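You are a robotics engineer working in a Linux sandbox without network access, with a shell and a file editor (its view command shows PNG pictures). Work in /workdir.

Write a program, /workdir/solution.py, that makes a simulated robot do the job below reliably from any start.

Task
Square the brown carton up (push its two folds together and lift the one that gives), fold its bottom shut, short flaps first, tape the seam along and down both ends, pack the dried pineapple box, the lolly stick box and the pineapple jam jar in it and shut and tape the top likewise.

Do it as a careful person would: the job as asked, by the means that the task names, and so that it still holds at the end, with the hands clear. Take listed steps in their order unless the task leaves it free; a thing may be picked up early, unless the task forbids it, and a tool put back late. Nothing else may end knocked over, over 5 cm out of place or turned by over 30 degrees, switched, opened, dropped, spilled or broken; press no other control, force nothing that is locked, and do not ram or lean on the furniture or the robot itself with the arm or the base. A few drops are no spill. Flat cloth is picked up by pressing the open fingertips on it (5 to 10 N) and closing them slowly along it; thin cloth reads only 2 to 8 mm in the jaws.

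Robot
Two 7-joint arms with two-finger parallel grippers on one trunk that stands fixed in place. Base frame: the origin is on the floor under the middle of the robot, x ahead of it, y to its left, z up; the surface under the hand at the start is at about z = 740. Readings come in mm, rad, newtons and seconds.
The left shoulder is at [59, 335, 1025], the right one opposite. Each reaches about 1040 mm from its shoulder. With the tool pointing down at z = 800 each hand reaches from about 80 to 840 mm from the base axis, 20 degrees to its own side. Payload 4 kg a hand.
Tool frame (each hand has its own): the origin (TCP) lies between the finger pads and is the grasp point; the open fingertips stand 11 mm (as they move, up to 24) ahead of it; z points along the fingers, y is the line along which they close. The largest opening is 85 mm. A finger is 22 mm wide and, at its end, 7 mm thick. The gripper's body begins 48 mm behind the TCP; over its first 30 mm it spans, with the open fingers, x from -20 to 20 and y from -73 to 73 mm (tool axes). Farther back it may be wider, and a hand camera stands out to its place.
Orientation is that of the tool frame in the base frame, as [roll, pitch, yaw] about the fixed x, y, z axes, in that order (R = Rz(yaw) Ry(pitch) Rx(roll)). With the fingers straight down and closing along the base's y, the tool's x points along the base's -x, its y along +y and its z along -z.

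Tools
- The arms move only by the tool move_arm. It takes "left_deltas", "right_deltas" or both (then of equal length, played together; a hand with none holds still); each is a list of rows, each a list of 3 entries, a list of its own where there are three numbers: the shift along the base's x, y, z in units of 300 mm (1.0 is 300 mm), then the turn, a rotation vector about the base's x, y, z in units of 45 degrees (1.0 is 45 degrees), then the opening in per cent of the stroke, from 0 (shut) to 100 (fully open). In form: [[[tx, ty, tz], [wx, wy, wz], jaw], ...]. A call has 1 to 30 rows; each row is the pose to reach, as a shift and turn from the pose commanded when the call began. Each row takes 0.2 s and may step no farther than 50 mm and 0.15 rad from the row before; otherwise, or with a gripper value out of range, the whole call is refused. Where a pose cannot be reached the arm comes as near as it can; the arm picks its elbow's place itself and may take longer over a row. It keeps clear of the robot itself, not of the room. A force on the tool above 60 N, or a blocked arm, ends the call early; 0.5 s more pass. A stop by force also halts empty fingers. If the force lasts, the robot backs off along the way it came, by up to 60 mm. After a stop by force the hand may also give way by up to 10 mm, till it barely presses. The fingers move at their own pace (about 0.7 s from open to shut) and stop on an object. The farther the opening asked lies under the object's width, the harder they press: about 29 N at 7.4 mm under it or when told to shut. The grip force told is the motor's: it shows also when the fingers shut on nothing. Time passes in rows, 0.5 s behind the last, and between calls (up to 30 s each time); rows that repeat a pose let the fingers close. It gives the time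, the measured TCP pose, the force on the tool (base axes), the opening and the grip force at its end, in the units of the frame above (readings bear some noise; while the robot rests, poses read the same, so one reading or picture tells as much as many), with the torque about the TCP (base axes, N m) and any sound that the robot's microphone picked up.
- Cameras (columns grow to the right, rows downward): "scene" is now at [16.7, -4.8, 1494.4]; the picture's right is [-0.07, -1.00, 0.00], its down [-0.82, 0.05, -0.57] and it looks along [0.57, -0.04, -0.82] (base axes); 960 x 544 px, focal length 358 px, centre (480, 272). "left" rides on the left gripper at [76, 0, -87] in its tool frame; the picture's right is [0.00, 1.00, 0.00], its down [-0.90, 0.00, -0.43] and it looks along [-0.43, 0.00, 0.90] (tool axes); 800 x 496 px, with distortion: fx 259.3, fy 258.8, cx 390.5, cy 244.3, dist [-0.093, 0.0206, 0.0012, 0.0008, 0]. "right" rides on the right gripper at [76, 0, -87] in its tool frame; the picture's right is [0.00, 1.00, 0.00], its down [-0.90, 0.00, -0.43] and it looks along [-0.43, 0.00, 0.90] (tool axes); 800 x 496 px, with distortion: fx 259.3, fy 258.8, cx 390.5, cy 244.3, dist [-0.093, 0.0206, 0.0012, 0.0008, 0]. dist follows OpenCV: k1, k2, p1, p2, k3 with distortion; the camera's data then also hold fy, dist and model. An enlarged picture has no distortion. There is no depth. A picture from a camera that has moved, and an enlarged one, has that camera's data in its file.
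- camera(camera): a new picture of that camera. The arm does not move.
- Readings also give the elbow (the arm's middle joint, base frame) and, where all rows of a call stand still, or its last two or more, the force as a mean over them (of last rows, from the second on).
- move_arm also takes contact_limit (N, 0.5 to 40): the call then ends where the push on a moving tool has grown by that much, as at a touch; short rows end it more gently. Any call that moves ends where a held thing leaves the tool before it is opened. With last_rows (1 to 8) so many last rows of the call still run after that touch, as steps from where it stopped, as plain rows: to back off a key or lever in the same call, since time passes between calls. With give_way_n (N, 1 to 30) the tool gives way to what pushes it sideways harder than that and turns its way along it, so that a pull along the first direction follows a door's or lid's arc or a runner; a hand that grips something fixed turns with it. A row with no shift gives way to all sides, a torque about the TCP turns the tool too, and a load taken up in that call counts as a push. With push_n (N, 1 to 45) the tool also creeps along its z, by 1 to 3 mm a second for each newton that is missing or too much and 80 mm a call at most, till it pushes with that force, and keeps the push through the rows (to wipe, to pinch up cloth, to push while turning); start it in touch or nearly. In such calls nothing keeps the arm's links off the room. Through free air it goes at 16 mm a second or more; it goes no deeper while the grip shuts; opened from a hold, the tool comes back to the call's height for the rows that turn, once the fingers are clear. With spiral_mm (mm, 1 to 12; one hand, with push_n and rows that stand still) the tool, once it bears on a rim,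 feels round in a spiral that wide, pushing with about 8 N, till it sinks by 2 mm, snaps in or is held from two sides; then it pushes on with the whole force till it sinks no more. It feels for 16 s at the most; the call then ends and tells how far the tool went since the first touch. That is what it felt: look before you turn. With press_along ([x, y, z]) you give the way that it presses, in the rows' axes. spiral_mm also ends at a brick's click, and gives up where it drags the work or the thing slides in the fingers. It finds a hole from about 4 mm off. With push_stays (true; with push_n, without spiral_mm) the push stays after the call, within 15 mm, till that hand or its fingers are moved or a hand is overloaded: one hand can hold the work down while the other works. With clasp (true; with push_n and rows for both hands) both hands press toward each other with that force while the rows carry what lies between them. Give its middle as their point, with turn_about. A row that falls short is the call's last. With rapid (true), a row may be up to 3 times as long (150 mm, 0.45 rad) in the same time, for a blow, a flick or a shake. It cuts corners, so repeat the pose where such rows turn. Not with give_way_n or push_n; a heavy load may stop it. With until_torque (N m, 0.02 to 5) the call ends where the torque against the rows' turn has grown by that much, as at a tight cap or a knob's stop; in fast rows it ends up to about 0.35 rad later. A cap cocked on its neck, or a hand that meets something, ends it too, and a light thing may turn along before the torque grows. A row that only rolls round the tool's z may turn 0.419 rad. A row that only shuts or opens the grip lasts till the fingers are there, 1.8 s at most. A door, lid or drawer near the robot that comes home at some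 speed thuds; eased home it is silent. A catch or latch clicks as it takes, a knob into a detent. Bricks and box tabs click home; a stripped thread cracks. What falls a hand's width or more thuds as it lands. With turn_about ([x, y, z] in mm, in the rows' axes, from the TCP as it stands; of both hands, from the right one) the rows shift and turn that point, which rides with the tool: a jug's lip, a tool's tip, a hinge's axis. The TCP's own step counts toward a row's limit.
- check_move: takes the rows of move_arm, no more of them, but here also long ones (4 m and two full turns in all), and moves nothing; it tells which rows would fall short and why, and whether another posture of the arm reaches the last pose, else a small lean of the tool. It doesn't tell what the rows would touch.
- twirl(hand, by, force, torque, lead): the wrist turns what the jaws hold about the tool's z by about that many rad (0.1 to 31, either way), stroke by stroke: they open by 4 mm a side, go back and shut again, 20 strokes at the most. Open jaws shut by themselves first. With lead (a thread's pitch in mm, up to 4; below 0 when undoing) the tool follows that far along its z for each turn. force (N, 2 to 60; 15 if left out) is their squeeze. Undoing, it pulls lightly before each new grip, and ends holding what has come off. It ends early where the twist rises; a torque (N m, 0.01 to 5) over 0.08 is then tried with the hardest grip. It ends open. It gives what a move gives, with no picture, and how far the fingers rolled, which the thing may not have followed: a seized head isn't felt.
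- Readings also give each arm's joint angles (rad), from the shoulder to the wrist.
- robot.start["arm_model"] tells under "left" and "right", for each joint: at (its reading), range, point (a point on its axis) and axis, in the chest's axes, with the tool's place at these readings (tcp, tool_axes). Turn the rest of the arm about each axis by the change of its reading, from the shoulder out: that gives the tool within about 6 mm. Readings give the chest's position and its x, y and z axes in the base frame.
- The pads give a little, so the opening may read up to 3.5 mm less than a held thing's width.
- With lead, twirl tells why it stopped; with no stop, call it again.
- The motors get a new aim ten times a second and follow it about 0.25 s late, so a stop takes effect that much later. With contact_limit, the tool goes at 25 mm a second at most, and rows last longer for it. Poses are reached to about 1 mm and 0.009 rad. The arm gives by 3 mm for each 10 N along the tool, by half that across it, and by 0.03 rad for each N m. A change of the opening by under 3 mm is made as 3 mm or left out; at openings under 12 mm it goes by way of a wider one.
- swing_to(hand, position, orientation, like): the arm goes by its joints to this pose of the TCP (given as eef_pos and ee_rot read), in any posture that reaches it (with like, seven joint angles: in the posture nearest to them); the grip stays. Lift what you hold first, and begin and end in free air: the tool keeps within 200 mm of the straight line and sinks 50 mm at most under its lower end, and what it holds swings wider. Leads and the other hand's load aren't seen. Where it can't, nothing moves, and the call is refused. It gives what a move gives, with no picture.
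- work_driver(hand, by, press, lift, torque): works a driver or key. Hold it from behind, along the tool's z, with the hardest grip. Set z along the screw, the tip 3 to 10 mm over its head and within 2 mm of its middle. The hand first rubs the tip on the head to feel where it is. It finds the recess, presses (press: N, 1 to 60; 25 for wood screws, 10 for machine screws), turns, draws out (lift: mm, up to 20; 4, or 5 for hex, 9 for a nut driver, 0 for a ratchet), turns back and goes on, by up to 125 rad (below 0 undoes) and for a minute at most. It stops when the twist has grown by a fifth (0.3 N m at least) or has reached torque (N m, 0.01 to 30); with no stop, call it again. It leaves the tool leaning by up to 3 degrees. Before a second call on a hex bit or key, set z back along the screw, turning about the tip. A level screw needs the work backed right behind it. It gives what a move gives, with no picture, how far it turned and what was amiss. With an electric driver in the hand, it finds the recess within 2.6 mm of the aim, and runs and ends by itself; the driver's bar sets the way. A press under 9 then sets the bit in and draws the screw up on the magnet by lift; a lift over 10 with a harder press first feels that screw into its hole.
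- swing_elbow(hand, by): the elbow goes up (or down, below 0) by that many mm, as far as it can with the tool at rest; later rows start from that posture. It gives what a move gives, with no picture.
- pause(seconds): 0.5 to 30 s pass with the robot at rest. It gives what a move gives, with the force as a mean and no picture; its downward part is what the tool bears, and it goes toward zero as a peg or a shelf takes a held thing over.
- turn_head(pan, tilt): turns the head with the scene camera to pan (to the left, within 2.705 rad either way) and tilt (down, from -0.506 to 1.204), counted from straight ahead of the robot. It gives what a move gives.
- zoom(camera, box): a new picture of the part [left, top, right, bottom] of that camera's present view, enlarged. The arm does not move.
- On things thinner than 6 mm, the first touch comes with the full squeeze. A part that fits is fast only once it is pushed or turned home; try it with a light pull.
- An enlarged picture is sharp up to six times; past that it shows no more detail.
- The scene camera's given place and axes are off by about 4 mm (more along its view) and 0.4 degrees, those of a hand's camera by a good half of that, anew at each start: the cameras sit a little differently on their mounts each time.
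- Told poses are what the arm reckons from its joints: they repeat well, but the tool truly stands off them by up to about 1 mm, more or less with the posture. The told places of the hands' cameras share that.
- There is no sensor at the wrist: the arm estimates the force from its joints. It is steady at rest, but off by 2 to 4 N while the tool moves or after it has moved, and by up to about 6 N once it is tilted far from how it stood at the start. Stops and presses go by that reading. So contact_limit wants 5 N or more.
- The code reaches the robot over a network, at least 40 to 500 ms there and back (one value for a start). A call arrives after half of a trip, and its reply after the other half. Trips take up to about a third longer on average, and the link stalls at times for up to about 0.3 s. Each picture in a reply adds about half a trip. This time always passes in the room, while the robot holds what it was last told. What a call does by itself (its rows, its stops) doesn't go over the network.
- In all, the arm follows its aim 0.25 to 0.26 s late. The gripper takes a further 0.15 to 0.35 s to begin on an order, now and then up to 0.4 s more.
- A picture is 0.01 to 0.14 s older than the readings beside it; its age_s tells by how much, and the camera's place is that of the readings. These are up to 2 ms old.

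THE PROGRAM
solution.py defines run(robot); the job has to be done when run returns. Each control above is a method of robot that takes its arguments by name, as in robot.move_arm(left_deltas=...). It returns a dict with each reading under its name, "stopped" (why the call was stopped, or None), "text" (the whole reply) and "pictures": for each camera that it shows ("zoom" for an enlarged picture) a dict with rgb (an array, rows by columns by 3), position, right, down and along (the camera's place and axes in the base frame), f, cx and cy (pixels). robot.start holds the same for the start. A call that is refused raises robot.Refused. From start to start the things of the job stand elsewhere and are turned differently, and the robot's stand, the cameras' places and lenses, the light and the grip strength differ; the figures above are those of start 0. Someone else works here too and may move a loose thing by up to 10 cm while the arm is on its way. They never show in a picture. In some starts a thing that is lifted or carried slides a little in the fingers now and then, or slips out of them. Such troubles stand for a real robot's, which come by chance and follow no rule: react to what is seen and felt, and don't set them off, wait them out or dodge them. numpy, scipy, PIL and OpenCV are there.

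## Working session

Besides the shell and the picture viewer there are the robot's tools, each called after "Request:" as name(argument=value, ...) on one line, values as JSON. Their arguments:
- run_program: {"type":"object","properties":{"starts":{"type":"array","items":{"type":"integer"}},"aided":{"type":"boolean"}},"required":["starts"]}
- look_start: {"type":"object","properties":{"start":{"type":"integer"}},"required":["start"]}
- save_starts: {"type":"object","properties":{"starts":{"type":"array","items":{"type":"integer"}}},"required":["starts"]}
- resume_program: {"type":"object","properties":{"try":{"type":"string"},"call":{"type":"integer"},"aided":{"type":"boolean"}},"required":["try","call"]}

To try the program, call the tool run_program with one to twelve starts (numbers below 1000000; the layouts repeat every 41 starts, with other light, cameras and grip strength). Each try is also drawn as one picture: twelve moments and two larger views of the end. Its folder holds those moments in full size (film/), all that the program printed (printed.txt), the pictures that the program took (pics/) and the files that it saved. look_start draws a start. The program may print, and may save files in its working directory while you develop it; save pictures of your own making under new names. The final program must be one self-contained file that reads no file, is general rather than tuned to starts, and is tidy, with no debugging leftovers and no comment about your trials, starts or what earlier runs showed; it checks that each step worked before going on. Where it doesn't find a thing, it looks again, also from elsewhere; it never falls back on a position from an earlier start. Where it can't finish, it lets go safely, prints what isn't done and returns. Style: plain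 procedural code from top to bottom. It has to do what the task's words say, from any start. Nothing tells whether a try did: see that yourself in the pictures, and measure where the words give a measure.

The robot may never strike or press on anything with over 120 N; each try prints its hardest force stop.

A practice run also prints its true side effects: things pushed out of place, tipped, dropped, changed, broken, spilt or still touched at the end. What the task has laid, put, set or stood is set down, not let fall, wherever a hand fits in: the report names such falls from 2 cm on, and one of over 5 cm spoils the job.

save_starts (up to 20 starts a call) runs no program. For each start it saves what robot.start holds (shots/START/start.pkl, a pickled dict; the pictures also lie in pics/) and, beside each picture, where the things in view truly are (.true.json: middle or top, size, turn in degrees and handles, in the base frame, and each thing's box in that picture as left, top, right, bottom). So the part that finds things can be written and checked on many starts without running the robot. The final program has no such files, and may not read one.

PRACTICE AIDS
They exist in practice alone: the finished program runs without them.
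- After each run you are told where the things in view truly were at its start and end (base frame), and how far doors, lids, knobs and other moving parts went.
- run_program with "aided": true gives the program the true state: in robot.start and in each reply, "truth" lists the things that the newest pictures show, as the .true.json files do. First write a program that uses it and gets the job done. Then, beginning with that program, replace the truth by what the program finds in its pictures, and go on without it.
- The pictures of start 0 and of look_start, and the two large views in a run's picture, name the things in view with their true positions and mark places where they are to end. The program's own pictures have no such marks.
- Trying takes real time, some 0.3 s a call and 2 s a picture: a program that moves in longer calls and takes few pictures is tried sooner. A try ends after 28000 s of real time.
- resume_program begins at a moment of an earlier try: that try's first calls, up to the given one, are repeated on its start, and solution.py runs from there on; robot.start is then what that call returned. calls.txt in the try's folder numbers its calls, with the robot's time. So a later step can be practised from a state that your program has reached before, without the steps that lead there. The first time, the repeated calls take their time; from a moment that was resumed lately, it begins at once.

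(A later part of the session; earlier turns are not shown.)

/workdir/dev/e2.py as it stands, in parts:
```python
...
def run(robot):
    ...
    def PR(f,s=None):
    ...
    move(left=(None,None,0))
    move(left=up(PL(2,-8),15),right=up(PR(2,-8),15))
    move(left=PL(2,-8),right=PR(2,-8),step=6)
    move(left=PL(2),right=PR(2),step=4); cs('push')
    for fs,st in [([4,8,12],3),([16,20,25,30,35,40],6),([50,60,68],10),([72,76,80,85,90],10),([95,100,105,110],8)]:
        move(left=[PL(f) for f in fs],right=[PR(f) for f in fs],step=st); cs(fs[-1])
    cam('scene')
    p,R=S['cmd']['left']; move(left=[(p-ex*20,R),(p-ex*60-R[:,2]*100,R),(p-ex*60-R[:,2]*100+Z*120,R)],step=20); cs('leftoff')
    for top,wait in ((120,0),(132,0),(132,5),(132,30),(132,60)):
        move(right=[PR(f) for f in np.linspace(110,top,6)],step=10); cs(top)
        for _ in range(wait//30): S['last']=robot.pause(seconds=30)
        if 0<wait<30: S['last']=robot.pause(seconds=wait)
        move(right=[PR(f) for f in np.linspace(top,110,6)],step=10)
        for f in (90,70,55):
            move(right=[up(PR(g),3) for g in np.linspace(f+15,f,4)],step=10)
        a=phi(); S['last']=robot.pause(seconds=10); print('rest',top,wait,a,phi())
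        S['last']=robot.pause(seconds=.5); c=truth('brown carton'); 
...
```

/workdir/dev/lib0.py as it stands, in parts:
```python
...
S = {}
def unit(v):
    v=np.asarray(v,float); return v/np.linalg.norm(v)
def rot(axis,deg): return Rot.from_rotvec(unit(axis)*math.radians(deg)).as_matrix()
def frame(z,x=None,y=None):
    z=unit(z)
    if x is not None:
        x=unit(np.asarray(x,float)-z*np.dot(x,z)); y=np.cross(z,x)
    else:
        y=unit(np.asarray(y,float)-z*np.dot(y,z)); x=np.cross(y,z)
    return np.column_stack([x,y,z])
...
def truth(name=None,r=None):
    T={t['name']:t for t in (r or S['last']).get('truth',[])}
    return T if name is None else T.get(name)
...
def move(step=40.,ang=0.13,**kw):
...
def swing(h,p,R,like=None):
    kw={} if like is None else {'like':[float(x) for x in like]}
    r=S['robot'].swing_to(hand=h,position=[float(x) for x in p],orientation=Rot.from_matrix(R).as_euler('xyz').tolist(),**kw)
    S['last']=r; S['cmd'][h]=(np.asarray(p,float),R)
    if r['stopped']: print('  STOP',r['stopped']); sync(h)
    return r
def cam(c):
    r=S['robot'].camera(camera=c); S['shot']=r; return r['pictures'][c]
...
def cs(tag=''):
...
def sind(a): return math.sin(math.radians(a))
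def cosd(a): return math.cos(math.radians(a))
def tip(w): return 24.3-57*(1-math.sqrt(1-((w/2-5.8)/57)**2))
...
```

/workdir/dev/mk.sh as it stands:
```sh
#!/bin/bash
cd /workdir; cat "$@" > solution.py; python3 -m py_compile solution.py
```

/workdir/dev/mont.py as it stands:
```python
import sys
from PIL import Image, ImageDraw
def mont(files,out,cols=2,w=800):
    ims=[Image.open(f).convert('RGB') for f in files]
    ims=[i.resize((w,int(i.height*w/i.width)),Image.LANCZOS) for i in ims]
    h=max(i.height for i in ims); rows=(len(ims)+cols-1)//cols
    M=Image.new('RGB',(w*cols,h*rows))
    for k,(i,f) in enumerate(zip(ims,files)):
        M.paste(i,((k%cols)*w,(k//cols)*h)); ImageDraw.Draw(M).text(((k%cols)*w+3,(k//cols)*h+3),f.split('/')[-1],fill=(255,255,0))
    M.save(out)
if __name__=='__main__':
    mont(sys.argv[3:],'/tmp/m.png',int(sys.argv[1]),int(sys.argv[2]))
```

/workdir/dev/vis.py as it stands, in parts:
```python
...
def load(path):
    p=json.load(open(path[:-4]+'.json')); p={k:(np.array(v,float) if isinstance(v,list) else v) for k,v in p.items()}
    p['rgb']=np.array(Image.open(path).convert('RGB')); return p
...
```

Request:
run_program(starts=[38], aided=true)

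```text
start 38: the program ran to its end; ended at 314 s after 74 calls; force stops 0; side effects: order carton right is still touched; picture: runs/013_start38/film.png
truly, at the start (base frame, mm): brown carton middle [451.0, -170.0, 742.0], turned -90.0 degrees; dried pineapple box middle [455.0, 149.0, 764.0], turned 103.0 degrees; brown carton inside top [408.0, -170.0, 823.0], turned -90.0 degrees; lolly stick box middle [538.0, 168.0, 759.0], turned 103.0 degrees; pineapple jam jar middle [377.0, 132.0, 774.0], turned 103.0 degrees; teal goods tray middle [460.0, 150.0, 745.0], turned 103.0 degrees; brown carton back wall middle [451.0, -330.0, 751.0], turned to 178.0 degrees (shut 90.0, open 0.0); brown carton back top flap middle [539.0, -330.0, 751.0], turned to 0.0 degrees (shut 90.0, open 0.0); brown carton back bottom flap middle [362.0, -330.0, 751.0], turned to 0.0 degrees (shut 90.0, open 0.0); brown carton left wall middle [451.0, -140.0, 748.0], turned to 2.0 degrees (shut 90.0, open 0.0); brown carton front top flap middle [539.0, -170.0, 742.0], turned to 0.0 degrees (shut 90.0, open 0.0); brown carton left top flap middle [535.0, -140.0, 748.0], turned to 0.0 degrees (shut 90.0, open 0.0); brown carton front bottom flap middle [362.0, -170.0, 742.0], turned to 0.0 degrees (shut 90.0, open 0.0); brown carton left bottom flap middle [366.0, -140.0, 748.0], turned to 0.0 degrees (shut 90.0, open 0.0); carton leaflet middle [810.0, -250.0, 873.0], turned -90.0 degrees; red tape gun middle [460.0, -590.0, 769.0], turned 10.0 degrees
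truly, at the end (base frame, mm): brown carton middle [454.0, -329.0, 742.0], turned -90.0 degrees; dried pineapple box middle [455.0, 149.0, 764.0], turned 103.0 degrees; brown carton inside top [412.0, -329.0, 823.0], turned -90.0 degrees; lolly stick box middle [538.0, 168.0, 759.0], turned 103.0 degrees; pineapple jam jar middle [377.0, 132.0, 774.0], turned 103.0 degrees; brown carton right wall middle [454.0, -414.0, 820.0], turned to 109.3 degrees (shut 90.0, open 0.0); brown carton back wall middle [454.0, -276.0, 896.0], turned to 70.7 degrees (shut 90.0, open 0.0); brown carton right bottom flap middle [369.0, -414.0, 820.0], turned to 0.0 degrees (shut 90.0, open 0.0); brown carton right top flap middle [539.0, -414.0, 820.0], turned to 0.0 degrees (shut 90.0, open 0.0); brown carton back bottom flap middle [365.0, -276.0, 896.0], turned to 0.0 degrees (shut 90.0, open 0.0); brown carton back top flap middle [543.0, -276.0, 896.0], turned to 0.0 degrees (shut 90.0, open 0.0); brown carton left wall middle [454.0, -191.0, 819.0], turned to 109.3 degrees (shut 90.0, open 0.0); brown carton front bottom flap middle [365.0, -329.0, 742.0], turned to 0.1 degrees (shut 90.0, open 0.0); brown carton front top flap middle [543.0, -329.0, 742.0], turned to 0.0 degrees (shut 90.0, open 0.0); brown carton left bottom flap middle [369.0, -191.0, 819.0], turned to -0.0 degrees (shut 90.0, open 0.0); brown carton left top flap middle [538.0, -191.0, 819.0], turned to -0.0 degrees (shut 90.0, open 0.0)
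truly, parts that move: brown carton back wall turns from 90 (shut) to 0 (open) degrees: 178 at the start, 48.4 to 178 on the way, 70.7 at the end; brown carton back top flap turns from 90 (shut) to 0 (open) degrees: 0 at the start, 0 to 0 on the way, 0 at the end; brown carton back bottom flap turns from 90 (shut) to 0 (open) degrees: 0 at the start, 0 to 0 on the way, 0 at the end; brown carton left wall turns from 90 (shut) to 0 (open) degrees: 2 at the start, 2 to 131.6 on the way, 109.3 at the end; brown carton front top flap turns from 90 (shut) to 0 (open) degrees: 0 at the start, 0 to 0.1 on the way, 0 at the end; brown carton left top flap turns from 90 (shut) to 0 (open) degrees: 0 at the start, 0 to 0 on the way, -0 at the end; brown carton front bottom flap turns from 90 (shut) to 0 (open) degrees: 0 at the start, 0 to 0.1 on the way, 0.1 at the end; brown carton left bottom flap turns from 90 (shut) to 0 (open) degrees: 0 at the start, 0 to 0 on the way, -0 at the end
451.5 -402.5  859.4] F[ 1.1 -4.5  0.8] 
68 t30.8 c[453.0, -263.0, 742.0] yaw-90.0 tilt0 z[740.0, 743.0] lw:67 |l [ 453.  -139.8  763.5] F[ 1.2 11.3  0.8] |r [ 452.  -422.1  913. ] F[ 2.2 -6.7  6.1] 
90 t32.8 c[451.0, -329.0, 749.0] yaw-90.0 tilt4 z[740.0, 758.0] lw:93 |l [ 450.8 -194.   767.3] F[-1.4  3.7 -4.5] |r [ 450.9 -436.1  918.5] F[ 2.   0.8 -0.5] 
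110 t35.1 c[451.0, -323.0, 749.0] yaw-90.0 tilt4 z[740.0, 758.0] lw:111 |l [ 450.9 -188.2  766.5] F[-1.3  1.9 -3.4] |r [ 451.4 -387.8  906.8] F[ 1.4 -2.2  3.9] 
leftoff t38.8 c[451.0, -320.0, 742.0] yaw-90.0 tilt0 z[740.0, 743.0] lw:106 |l [451.1 -63.5 963.2] F[-1.6  1.5 -2.1] |r [ 451.1 -388.3  905.8] F[ 1.8 -1.2  1.5] 
120 t40.6 c[451.0, -320.0, 742.0] yaw-90.0 tilt0 z[740.0, 743.0] lw:117 |l [451.3 -63.6 963.5] F[-0.8  2.  -2.3] |r [ 451.1 -358.2  897. ] F[0.4 1.9 5.7] 
rest 120 0 67.3 67.1
leftoff t72.7 c[452.0, -321.0, 742.0] yaw-90.0 tilt0 z[740.0, 743.0] lw:106 |l [450.8 -63.4 964. ] F[ 0.1  0.8 -0.9] |r [ 451.  -387.6  905.6] F[ 3.  -1.5  1. ] 
132 t75.5 c[452.0, -327.0, 742.0] yaw-90.0 tilt0 z[740.0, 743.0] lw:131 |l [450.7 -63.4 963.6] F[-0.1  1.  -0.8] |r [ 450.7 -331.2  879.9] F[ 0.2 -0.5  2.2] 
rest 132 0 95.3 95.1
leftoff t108.7 c[452.0, -327.0, 742.0] yaw-90.0 tilt0 z[740.0, 743.0] lw:109 |l [451.2 -63.7 963.1] F[-0.9  2.2 -1.8] |r [ 451.2 -387.8  905.4] F[ 0.9 -1.5  1.4] 
132 t111.6 c[453.0, -326.0, 742.0] yaw-90.0 tilt0 z[740.0, 743.0] lw:132 |l [451.2 -63.9 963.1] F[-2.   1.7 -1.2] |r [ 450.8 -330.7  879.7] F[ 0.  -0.9  2.2] 
rest 132 5 93.7 93.7
leftoff t150.1 c[452.0, -329.0, 742.0] yaw-90.0 tilt0 z[740.0, 743.0] lw:109 |l [451.  -63.4 963.5] F[ 0.4 -0.1 -3. ] |r [ 451.1 -388.2  905.8] F[ 2.2 -0.3  0.6] 
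132 t153.0 c[453.0, -327.0, 742.0] yaw-90.0 tilt0 z[740.0, 743.0] lw:132 |l [450.8 -63.6 963.2] F[ 0.  -0.1 -2.9] |r [ 450.4 -331.6  879.6] F[ 1.9 -1.4  2. ] 
rest 132 30 98.3 98.5
leftoff t216.3 c[454.0, -330.0, 742.0] yaw-90.0 tilt0 z[740.0, 743.0] lw:110 |l [451.  -63.5 964. ] F[ 0.3  1.4 -3. ] |r [ 451.1 -388.4  905.1] F[ 1.7 -0.1  0.3] 
132 t219.1 c[454.0, -326.0, 742.0] yaw-90.0 tilt0 z[740.0, 744.0] lw:132 |l [451.  -63.8 963.3] F[ 1.2  1.5 -2.8] |r [ 450.9 -331.   879.6] F[ 2.1 -1.1  2.2] 
rest 132 60 92.5 92.3
  STOP stopped in row 8 (right hand): the held thing left the tool; the commanded pose is now the measured one
leftoff t314.1 c[454.0, -329.0, 742.0] yaw-90.0 tilt0 z[740.0, 743.0] lw:109 |l [451.1 -63.3 964. ] F[-1.   1.6 -2.8] |r [ 451.3 -388.5  905.3] F[2.4 0.2 0.9]
```

```bash
cd /workdir; d=$(ls -d runs/* | tail -1); grep -v leftoff $d/printed.txt | head -14 | cut -c1-220; grep rest $d/printed.txt
```

```text
push t22.0 c[452.0, -170.0, 742.0] yaw-90.0 tilt0 z[740.0, 744.0] lw:2 |l [452.7 -49.3 765.3] F[-2.1 23.7  8. ] |r [ 451.  -397.9  765.1] F[  1.2 -23.7   0.9] 
12 t24.6 c[453.0, -172.0, 742.0] yaw-91.0 tilt0 z[740.0, 743.0] lw:13 |l [454.4 -50.9 765.2] F[-0.8 26.   7.7] |r [ 451.6 -395.8  793.7] F[ -1.  -20.2   0.7] 
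40 t28.0 c[451.0, -205.0, 742.0] yaw-90.0 tilt0 z[740.0, 743.0] lw:37 |l [451.8 -82.6 764.4] F[-0.4  8.   0.5] |r [ 451.5 -402.5  859.4] F[ 1.1 -4.5  0.8] 
68 t30.8 c[453.0, -263.0, 742.0] yaw-90.0 tilt0 z[740.0, 743.0] lw:67 |l [ 453.  -139.8  763.5] F[ 1.2 11.3  0.8] |r [ 452.  -422.1  913. ] F[ 2.2 -6.7  6.1] 
90 t32.8 c[451.0, -329.0, 749.0] yaw-90.0 tilt4 z[740.0, 758.0] lw:93 |l [ 450.8 -194.   767.3] F[-1.4  3.7 -4.5] |r [ 450.9 -436.1  918.5] F[ 2.   0.8 -0.5] 
110 t35.1 c[451.0, -323.0, 749.0] yaw-90.0 tilt4 z[740.0, 758.0] lw:111 |l [ 450.9 -188.2  766.5] F[-1.3  1.9 -3.4] |r [ 451.4 -387.8  906.8] F[ 1.4 -2.2  3.9] 
120 t40.6 c[451.0, -320.0, 742.0] yaw-90.0 tilt0 z[740.0, 743.0] lw:117 |l [451.3 -63.6 963.5] F[-0.8  2.  -2.3] |r [ 451.1 -358.2  897. ] F[0.4 1.9 5.7] 
rest 120 0 67.3 67.1
132 t75.5 c[452.0, -327.0, 742.0] yaw-90.0 tilt0 z[740.0, 743.0] lw:131 |l [450.7 -63.4 963.6] F[-0.1  1.  -0.8] |r [ 450.7 -331.2  879.9] F[ 0.2 -0.5  2.2] 
rest 132 0 95.3 95.1
132 t111.6 c[453.0, -326.0, 742.0] yaw-90.0 tilt0 z[740.0, 743.0] lw:132 |l [451.2 -63.9 963.1] F[-2.   1.7 -1.2] |r [ 450.8 -330.7  879.7] F[ 0.  -0.9  2.2] 
rest 132 5 93.7 93.7
132 t153.0 c[453.0, -327.0, 742.0] yaw-90.0 tilt0 z[740.0, 743.0] lw:132 |l [450.8 -63.6 963.2] F[ 0.  -0.1 -2.9] |r [ 450.4 -331.6  879.6] F[ 1.9 -1.4  2. ] 
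rest 132 30 98.3 98.5
rest 120 0 67.3 67.1
rest 132 0 95.3 95.1
rest 132 5 93.7 93.7
rest 132 30 98.3 98.5
rest 132 60 92.5 92.3
```

```bash
cd /workdir; cp dev/e2.py dev/square_v1.py
python3 dev/mont.py 3 560 $(for i in 1 2 5 9 11 13 17 23 26 29 36 40; do echo shots/$i/pics/000_scene.png; done); python3 - <<'E'
import pickle,numpy as np
for i in range(0,44,3):
    s=pickle.load(open(f'/workdir/shots/{i}/start.pkl','rb'))
    print(i,s['chest position'],s['chest axes'][0],s['head pan, tilt'],s['left_eef_pos'],s['right_eef_pos'],s['pictures']['scene']['f'],s['pictures']['left']['f'])
E
```

```text
0 [0.0, -0.0, 1024.6] [1.0, 0.0004, 0.0] [-0.066, 0.96] [509.8, 186.9, 1035.5] [491.0, -353.8, 1054.3] 358.5 259.3
3 [0.0, 0.1, 1024.8] [1.0, 0.0004, 0.0] [-0.019, 0.974] [527.0, 131.6, 994.3] [455.6, -295.7, 1021.6] 436.8 259.3
6 [-0.1, -0.1, 1024.7] [1.0, 0.0004, 0.0] [0.297, 1.201] [504.3, 201.7, 1007.1] [410.4, -207.8, 1089.2] 379.4 259.3
9 [0.0, -0.1, 1024.7] [1.0, 0.0, 0.0] [0.161, 1.059] [497.0, 382.4, 1027.6] [373.7, -45.4, 1080.5] 380.6 259.3
12 [-0.0, -0.1, 1024.9] [1.0, 0.0004, 0.0] [-0.005, 1.019] [445.0, 116.3, 1080.7] [509.7, -388.4, 1037.3] 340.1 259.3
15 [0.0, -0.1, 1024.7] [1.0, 0.0004, 0.0] [-0.251, 1.035] [509.8, 187.9, 1029.8] [478.5, -258.6, 1051.9] 437.5 259.3
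18 [0.1, -0.1, 1024.8] [1.0, 0.0, 0.0] [0.103, 1.059] [477.5, 322.8, 1068.8] [451.5, -87.0, 1046.6] 374.7 259.3
21 [0.1, 0.0, 1024.8] [1.0, 0.0, 0.0] [0.211, 1.077] [476.0, 262.8, 1025.0] [501.8, -209.5, 1060.1] 429.4 259.3
24 [-0.1, -0.2, 1024.8] [1.0, 0.0004, 0.0] [0.002, 0.965] [514.5, 174.2, 1015.4] [521.8, -151.5, 1003.6] 337.0 259.3
27 [-0.1, 0.1, 1024.8] [1.0, 0.0, 0.0] [-0.185, 1.023] [500.2, 212.9, 993.9] [414.9, -197.0, 1089.4] 332.1 259.3
30 [0.1, -0.1, 1024.8] [1.0, 0.0004, 0.0] [-0.133, 1.005] [524.9, 141.6, 1006.8] [493.6, -227.5, 1007.1] 343.7 259.3
33 [-0.0, -0.3, 1024.8] [1.0, 0.0004, 0.0] [0.049, 0.965] [419.9, 187.5, 1096.4] [543.5, -313.3, 997.0] 345.3 259.3
36 [-0.1, 0.0, 1024.9] [1.0, 0.0004, 0.0] [-0.084, 0.99] [406.3, 215.2, 1092.8] [423.5, -179.8, 1062.4] 409.7 259.3
39 [-0.1, 0.1, 1024.8] [1.0, 0.0004, 0.0] [0.072, 1.047] [488.9, 392.8, 1075.9] [374.6, -33.8, 1020.3] 405.4 259.3
42 [-0.1, -0.1, 1024.8] [1.0, 0.0, 0.0] [-0.192, 1.154] [529.7, 335.8, 1004.7] [519.6, -159.5, 1000.7] 386.5 259.3
```

View /tmp/m.png

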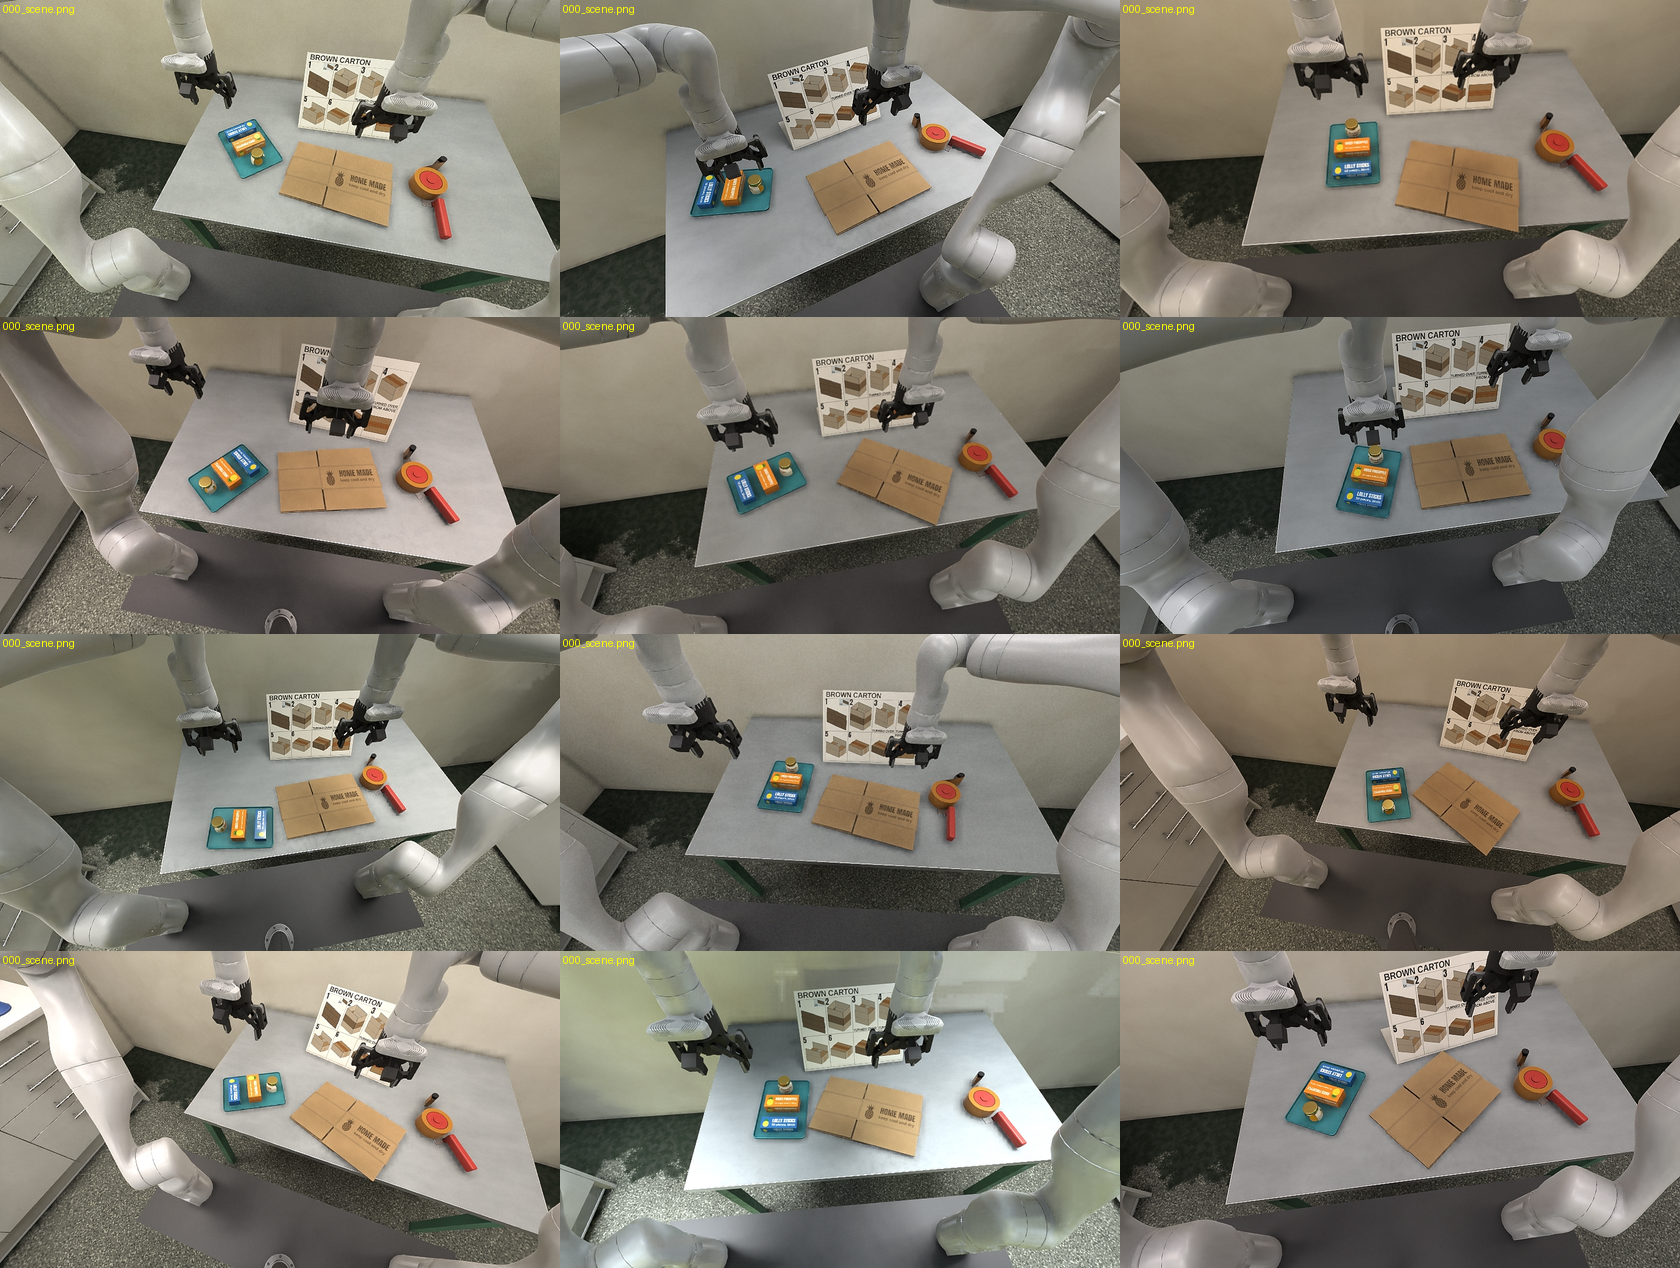

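```bash
cd /workdir; cat > dev/kin.py <<'E'
import numpy as np, pickle
from scipy.spatial.transform import Rotation as Rot
from scipy.optimize import least_squares
AM=pickle.load(open('/workdir/shots/0/start.pkl','rb'))['arm_model']; CH=np.array([0,0,1024.7])
def fk(h,q,pts=False):
    m=AM[h]; R=np.eye(3); t=np.zeros(3); P=[]
    for p,a,q0,qi in zip(m['point'],m['axis'],m['at'],q):
        p=np.array(p); a=np.array(a); P.append(R@p+t+CH); Ri=Rot.from_rotvec(a/np.linalg.norm(a)*(qi-q0)).as_matrix()
        t=t+R@(p-Ri@p); R=R@Ri
    out=R@np.array(m['tcp'])+t+CH, R@np.array(m['tool_axes']).T
    return out+(np.array(P),) if pts else out
def ik(h,p,R,q0,w=2.0):
    lo,hi=np.array(AM[h]['range']).T
    def f(q):
        pp,RR=fk(h,q); return np.r_[pp-p,200*Rot.from_matrix(RR@R.T).as_rotvec(),w*(q-q0)]
    s=least_squares(f,np.clip(q0,lo+.06,hi-.06),bounds=(lo+.05,hi-.05),max_nfev=60)
    return s.x,np.linalg.norm(s.fun[:6])
def sols(h,p,R,n=30,seed=0):
    lo,hi=np.array(AM[h]['range']).T; rng=np.random.default_rng(seed); out=[]
    for _ in range(n):
        q,e=ik(h,p,R,rng.uniform(lo*.8,hi*.8),.2)
        if e<1.5: out.append(q)
    return out
E
python3 - <<'E'
s=open('dev/square_v1.py').read()
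s=s[:s.index("    for top,wait in")]+'''    move(right=[PR(f) for f in np.linspace(110,131,6)],step=10); cs('top')
    move(right=[PR(f) for f in np.linspace(131,105,6)],step=10)
    p,R=S['cmd']['right']; move(right=[(p+Z*20+ex*15,R),(p+Z*50+ex*40,R)],step=10); cs('rest')
    move(right=(S['cmd']['right'][0]+Z*100+ex*40,None)); cam('scene')
    T=truth('brown carton'); o=np.array(T['centre'][:2]+[740.]); a=math.radians(T['yaw']); ex=np.array([math.cos(a),math.sin(a),0]); ey=np.cross(Z,ex)
    c0=o+Z*83.5; c1=o+Z*128.5+ex*-90
    def clasp(sg,c,ang,gap,off=np.zeros(3)):
        g=38; e=unit(ey-Z); z=-sg*ex*cosd(g)+e*sind(g); R=frame(z,x=-sg*ex)
        p=sg*ex*(113.5+gap)-z*tip(60)-R[:,0]*11+off
        Q=rot(ex,-ang); return c+Q@p,Q@R,60/.85
    for h,sg in (('left',-1),('right',1)):
        P=clasp(sg,c0,0,40); swing(h,P[0]+Z*150,P[1]); print(h,S['last'][h+'_joint angles'])
    both=lambda *a:dict(left=clasp(-1,*a),right=clasp(1,*a))
    move(**both(c0,0,40)); move(**both(c0,0,5),step=15); move(**both(c0,0,-7),step=4); cs('clasp'); cam('scene')
    move(**both(c0+Z*75,0,-7),step=15); cs('lift')
    n=8; ct=[(c0+(c1-c0)*k/n)*[1,1,0]+Z*(740+160) for k in range(n+1)]
    move(left=[clasp(-1,ct[k],90*k/n,-7) for k in range(n+1)],right=[clasp(1,ct[k],90*k/n,-7) for k in range(n+1)],step=15,ang=0.06); cs('turned'); cam('scene')
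    print(S['last']['left_joint angles'],S['last']['right_joint angles'])
    move(**both(c1,90,-7),step=6); cs('down')
    move(**both(c1,90,30),step=8); cs('free')
    move(**both(c1+Z*150,90,60)); cam('scene'); print(truth())
'''
open('dev/e3.py','w').write(s)
E
dev/mk.sh dev/lib0.py dev/e3.py
```

```text
(no output)
```

Request:
run_program(starts=[38], aided=true)

```text
start 38: the program ran to its end; ended at 75 s after 32 calls; force stops 0; side effects: none; picture: runs/014_start38/film.png
truly, at the start (base frame, mm): brown carton middle [451.0, -170.0, 742.0], turned -90.0 degrees; dried pineapple box middle [455.0, 149.0, 764.0], turned 103.0 degrees; brown carton inside top [408.0, -170.0, 823.0], turned -90.0 degrees; lolly stick box middle [538.0, 168.0, 759.0], turned 103.0 degrees; pineapple jam jar middle [377.0, 132.0, 774.0], turned 103.0 degrees; teal goods tray middle [460.0, 150.0, 745.0], turned 103.0 degrees; brown carton back wall middle [451.0, -330.0, 751.0], turned to 178.0 degrees (shut 90.0, open 0.0); brown carton back top flap middle [539.0, -330.0, 751.0], turned to 0.0 degrees (shut 90.0, open 0.0); brown carton back bottom flap middle [362.0, -330.0, 751.0], turned to 0.0 degrees (shut 90.0, open 0.0); brown carton left wall middle [451.0, -140.0, 748.0], turned to 2.0 degrees (shut 90.0, open 0.0); brown carton front top flap middle [539.0, -170.0, 742.0], turned to 0.0 degrees (shut 90.0, open 0.0); brown carton left top flap middle [535.0, -140.0, 748.0], turned to 0.0 degrees (shut 90.0, open 0.0); brown carton front bottom flap middle [362.0, -170.0, 742.0], turned to 0.0 degrees (shut 90.0, open 0.0); brown carton left bottom flap middle [366.0, -140.0, 748.0], turned to 0.0 degrees (shut 90.0, open 0.0);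 carton leaflet middle [810.0, -250.0, 873.0], turned -90.0 degrees; red tape gun middle [460.0, -590.0, 769.0], turned 10.0 degrees
truly, at the end (base frame, mm): brown carton middle [451.0, -175.0, 742.0], turned -91.0 degrees; dried pineapple box middle [455.0, 149.0, 764.0], turned 103.0 degrees; brown carton inside top [409.0, -175.0, 823.0], turned -91.0 degrees; lolly stick box middle [538.0, 168.0, 759.0], turned 103.0 degrees; pineapple jam jar middle [377.0, 132.0, 774.0], turned 103.0 degrees; brown carton back wall middle [448.0, -318.0, 818.0], turned to 153.2 degrees (shut 90.0, open 0.0); brown carton back top flap middle [537.0, -320.0, 818.0], turned to 0.0 degrees (shut 90.0, open 0.0); brown carton back bottom flap middle [359.0, -316.0, 818.0], turned to 0.0 degrees (shut 90.0, open 0.0); brown carton left wall middle [451.0, -136.0, 782.0], turned to 26.8 degrees (shut 90.0, open 0.0); brown carton right top flap middle [532.0, -359.0, 778.0], turned to -0.0 degrees (shut 90.0, open 0.0); brown carton right bottom flap middle [362.0, -356.0, 778.0], turned to -0.0 degrees (shut 90.0, open 0.0); brown carton left top flap middle [536.0, -137.0, 782.0], turned to -0.0 degrees (shut 90.0, open 0.0); brown carton left bottom flap middle [367.0, -134.0, 782.0], turned to -0.0 degrees (shut 90.0, open 0.0); red tape gun middle [460.0, -590.0, 769.0], turned 10.0 degrees; brown carton front top flap middle [540.0, -177.0, 742.0], turned to 0.0 degrees (shut 90.0, open 0.0); brown carton front bottom flap middle [362.0, -174.0, 742.0], turned to 0.0 degrees (shut 90.0, open 0.0)
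truly, parts that move: brown carton back wall turns from 90 (shut) to 0 (open) degrees: 178 at the start, 49.6 to 178 on the way, 153.2 at the end; brown carton back top flap turns from 90 (shut) to 0 (open) degrees: 0 at the start, 0 to 0 on the way, 0 at the end; brown carton back bottom flap turns from 90 (shut) to 0 (open) degrees: 0 at the start, 0 to 0 on the way, 0 at the end; brown carton left wall turns from 90 (shut) to 0 (open) degrees: 2 at the start, 2 to 130.4 on the way, 26.8 at the end; brown carton front top flap turns from 90 (shut) to 0 (open) degrees: 0 at the start, 0 to 0 on the way, 0 at the end; brown carton left top flap turns from 90 (shut) to 0 (open) degrees: 0 at the start, 0 to 0 on the way, -0 at the end; brown carton front bottom flap turns from 90 (shut) to 0 (open) degrees: 0 at the start, 0 to 0 on the way, 0 at the end; brown carton left bottom flap turns from 90 (shut) to 0 (open) degrees: 0 at the start, 0 to 0 on the way, -0 at the end
.02, 0.0], 'pivot': [446.0, -428.0, 816.0], 'now': 153.2, 'shut_open': [90.0, 0.0]}, 'brown carton back top flap': {'name': 'brown carton back top flap', 'centre': [537.0, -320.0, 818.0], 'handles': [[569.0, -320.0, 818.0]], 'moves': 'turns', 'axis': [0.02, 1.0, 0.0], 'pivot': [496.0, -319.0, 818.0], 'now': 0.0, 'shut_open': [90.0, 0.0]}, 'brown carton back bottom flap': {'name': 'brown carton back bottom flap', 'centre': [359.0, -316.0, 818.0], 'handles': [[326.0, -351.0, 818.0]], 'moves': 'turns', 'axis': [-0.02, -1.0, 0.0], 'pivot': [400.0, -317.0, 818.0], 'now': 0.0, 'shut_open': [90.0, 0.0]}, 'brown carton left wall': {'name': 'brown carton left wall', 'centre': [451.0, -136.0, 782.0], 'moves': 'turns', 'axis': [-1.0, 0.02, 0.0], 'pivot': [450.0, -208.0, 816.0], 'now': 26.8, 'shut_open': [90.0,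 0.0]}, 'brown carton right bottom flap': {'name': 'brown carton right bottom flap', 'centre': [362.0, -356.0, 778.0], 'handles': [[330.0, -332.0, 766.0]], 'moves': 'turns', 'axis': [0.02, 0.89, -0.45], 'pivot': [403.0, -357.0, 778.0], 'now': -0.0, 'shut_open': [90.0, 0.0]}, 'brown carton left top flap': {'name': 'brown carton left top flap', 'centre': [536.0, -137.0, 782.0], 'handles': [[569.0, -138.0, 782.0]], 'moves': 'turns', 'axis': [0.02, 0.89, -0.45], 'pivot': [496.0, -137.0, 782.0], 'now': -0.0, 'shut_open': [90.0, 0.0]}, 'brown carton left bottom flap': {'name': 'brown carton left bottom flap', 'centre': [367.0, -134.0, 782.0], 'handles': [[334.0, -156.0, 793.0]], 'moves': 'turns', 'axis': [-0.02, -0.89, 0.45], 'pivot': [407.0, -135.0, 782.0], 'now': -0.0, 'shut_open': [90.0, 0.0]}, 'red tape gun': {'name': 'red tape gun', 'centre': [460.0, -590.0, 769.0], 'size': [307.0, 125.0, 58.0], 'yaw': 10.0, 'tilt': 0, 'foot_top_z': [740.0, 798.0], 'handles': [[371.0, -623.0, 769.0]]}, 'brown carton front top flap': {'name': 'brown carton front top flap', 'centre': [540.0, -177.0, 742.0], 'handles': [[572.0, -178.0, 742.0]], 'moves': 'turns', 'axis': [-0.02, -1.0, 0.0], 'pivot': [499.0, -176.0, 742.0], 'now': 0.0, 'shut_open': [90.0, 0.0]}, 'brown carton front bottom flap': {'name': 'brown carton front bottom flap', 'centre': [362.0, -174.0, 742.0], 'handles': [[330.0, -137.0, 742.0]], 'moves': 'turns', 'axis': [0.02, 1.0, 0.0], 'pivot': [403.0, -174.0, 742.0], 'now': 0.0, 'shut_open': [90.0, 0.0]}, 'teal goods tray': {'name': 'teal goods tray', 'centre': [460.0, 150.0, 745.0], 'size': [180.0, 260.0, 11.0], 'yaw': 103.0, 'tilt': 0, 'foot_top_z': [740.0, 751.0]}}
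```

```bash
cd /workdir; d=$(ls -d runs/* | tail -1); tail -n +8 $d/printed.txt | cut -c1-200; python3 dev/mont.py 2 800 $(ls $d/pics/*scene.png | tail -4)
```

```text
top t41.7 c[451.0, -327.0, 742.0] yaw-90.0 tilt0 z[740.0, 743.0] lw:130 |l [450.9 -63.1 963. ] F[-0.5  2.  -3.3] |r [ 451.1 -333.7  881.4] F[ 0.6 -0.3  4.2] 
rest t46.6 c[451.0, -321.0, 742.0] yaw-90.0 tilt0 z[740.0, 743.0] lw:70 |l [450.9 -63.3 963. ] F[-1.4  1.6 -3.5] |r [ 450.8 -439.7  961.3] F[ 2.1  0.7 -0.2] 
left [0.77, 0.51, 0.042, 2.176, -2.653, 0.707, -2.491]
right [-1.682, 1.461, -1.67, 1.681, 0.424, 1.155, 2.149]
clasp t60.2 c[451.0, -175.0, 743.0] yaw-91.0 tilt1 z[740.0, 747.0] lw:16 |l [ 448.9 -193.   825.8] F[-1.   3.5 -3.1] |r [ 448.9 -449.   826.1] F[2.5 1.1 0.3] 
lift t62.0 c[451.0, -175.0, 742.0] yaw-91.0 tilt0 z[740.0, 743.0] lw:27 |l [ 448.8 -192.6  900.8] F[ 0.3  1.4 -3.1] |r [ 448.8 -449.6  901.2] F[ 1.7 -0.1 -1.4] 
turned t69.8 c[451.0, -175.0, 742.0] yaw-91.0 tilt0 z[740.0, 743.0] lw:27 |l [ 453.2 -102.8  902.8] F[-0.3  0.2 -1. ] |r [ 453.5 -359.1  902.1] F[ 1.8 -1.8  0.9] 
[-0.218, 1.501, -1.464, 1.401, -2.733, -0.925, -2.709] [-0.927, 1.307, -1.086, 1.251, 0.108, 1.688, 1.126]
down t71.8 c[451.0, -175.0, 742.0] yaw-91.0 tilt0 z[740.0, 743.0] lw:27 |l [ 452.7 -102.7  870.7] F[-1.1  1.7 -1.9] |r [ 453.4 -359.   870.7] F[1.5 1.2 0.8] 
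free t73.5 c[451.0, -175.0, 742.0] yaw-91.0 tilt0 z[740.0, 743.0] lw:27 |l [452.8 -65.9 870.8] F[-0.7 -0.2 -1.7] |r [ 453.  -396.5  870.8] F[0.2 0.4 0.2] 
{'brown carton': {'name': 'brown carton', 'centre': [451.0, -175.0, 742.0], 'size': [220.0, 96.0, 4.0], 'yaw': -91.0, 'tilt': 0, 'foot_top_z': [740.0, 743.0]}, 'dried pineapple box': {'name': 'dried p
```

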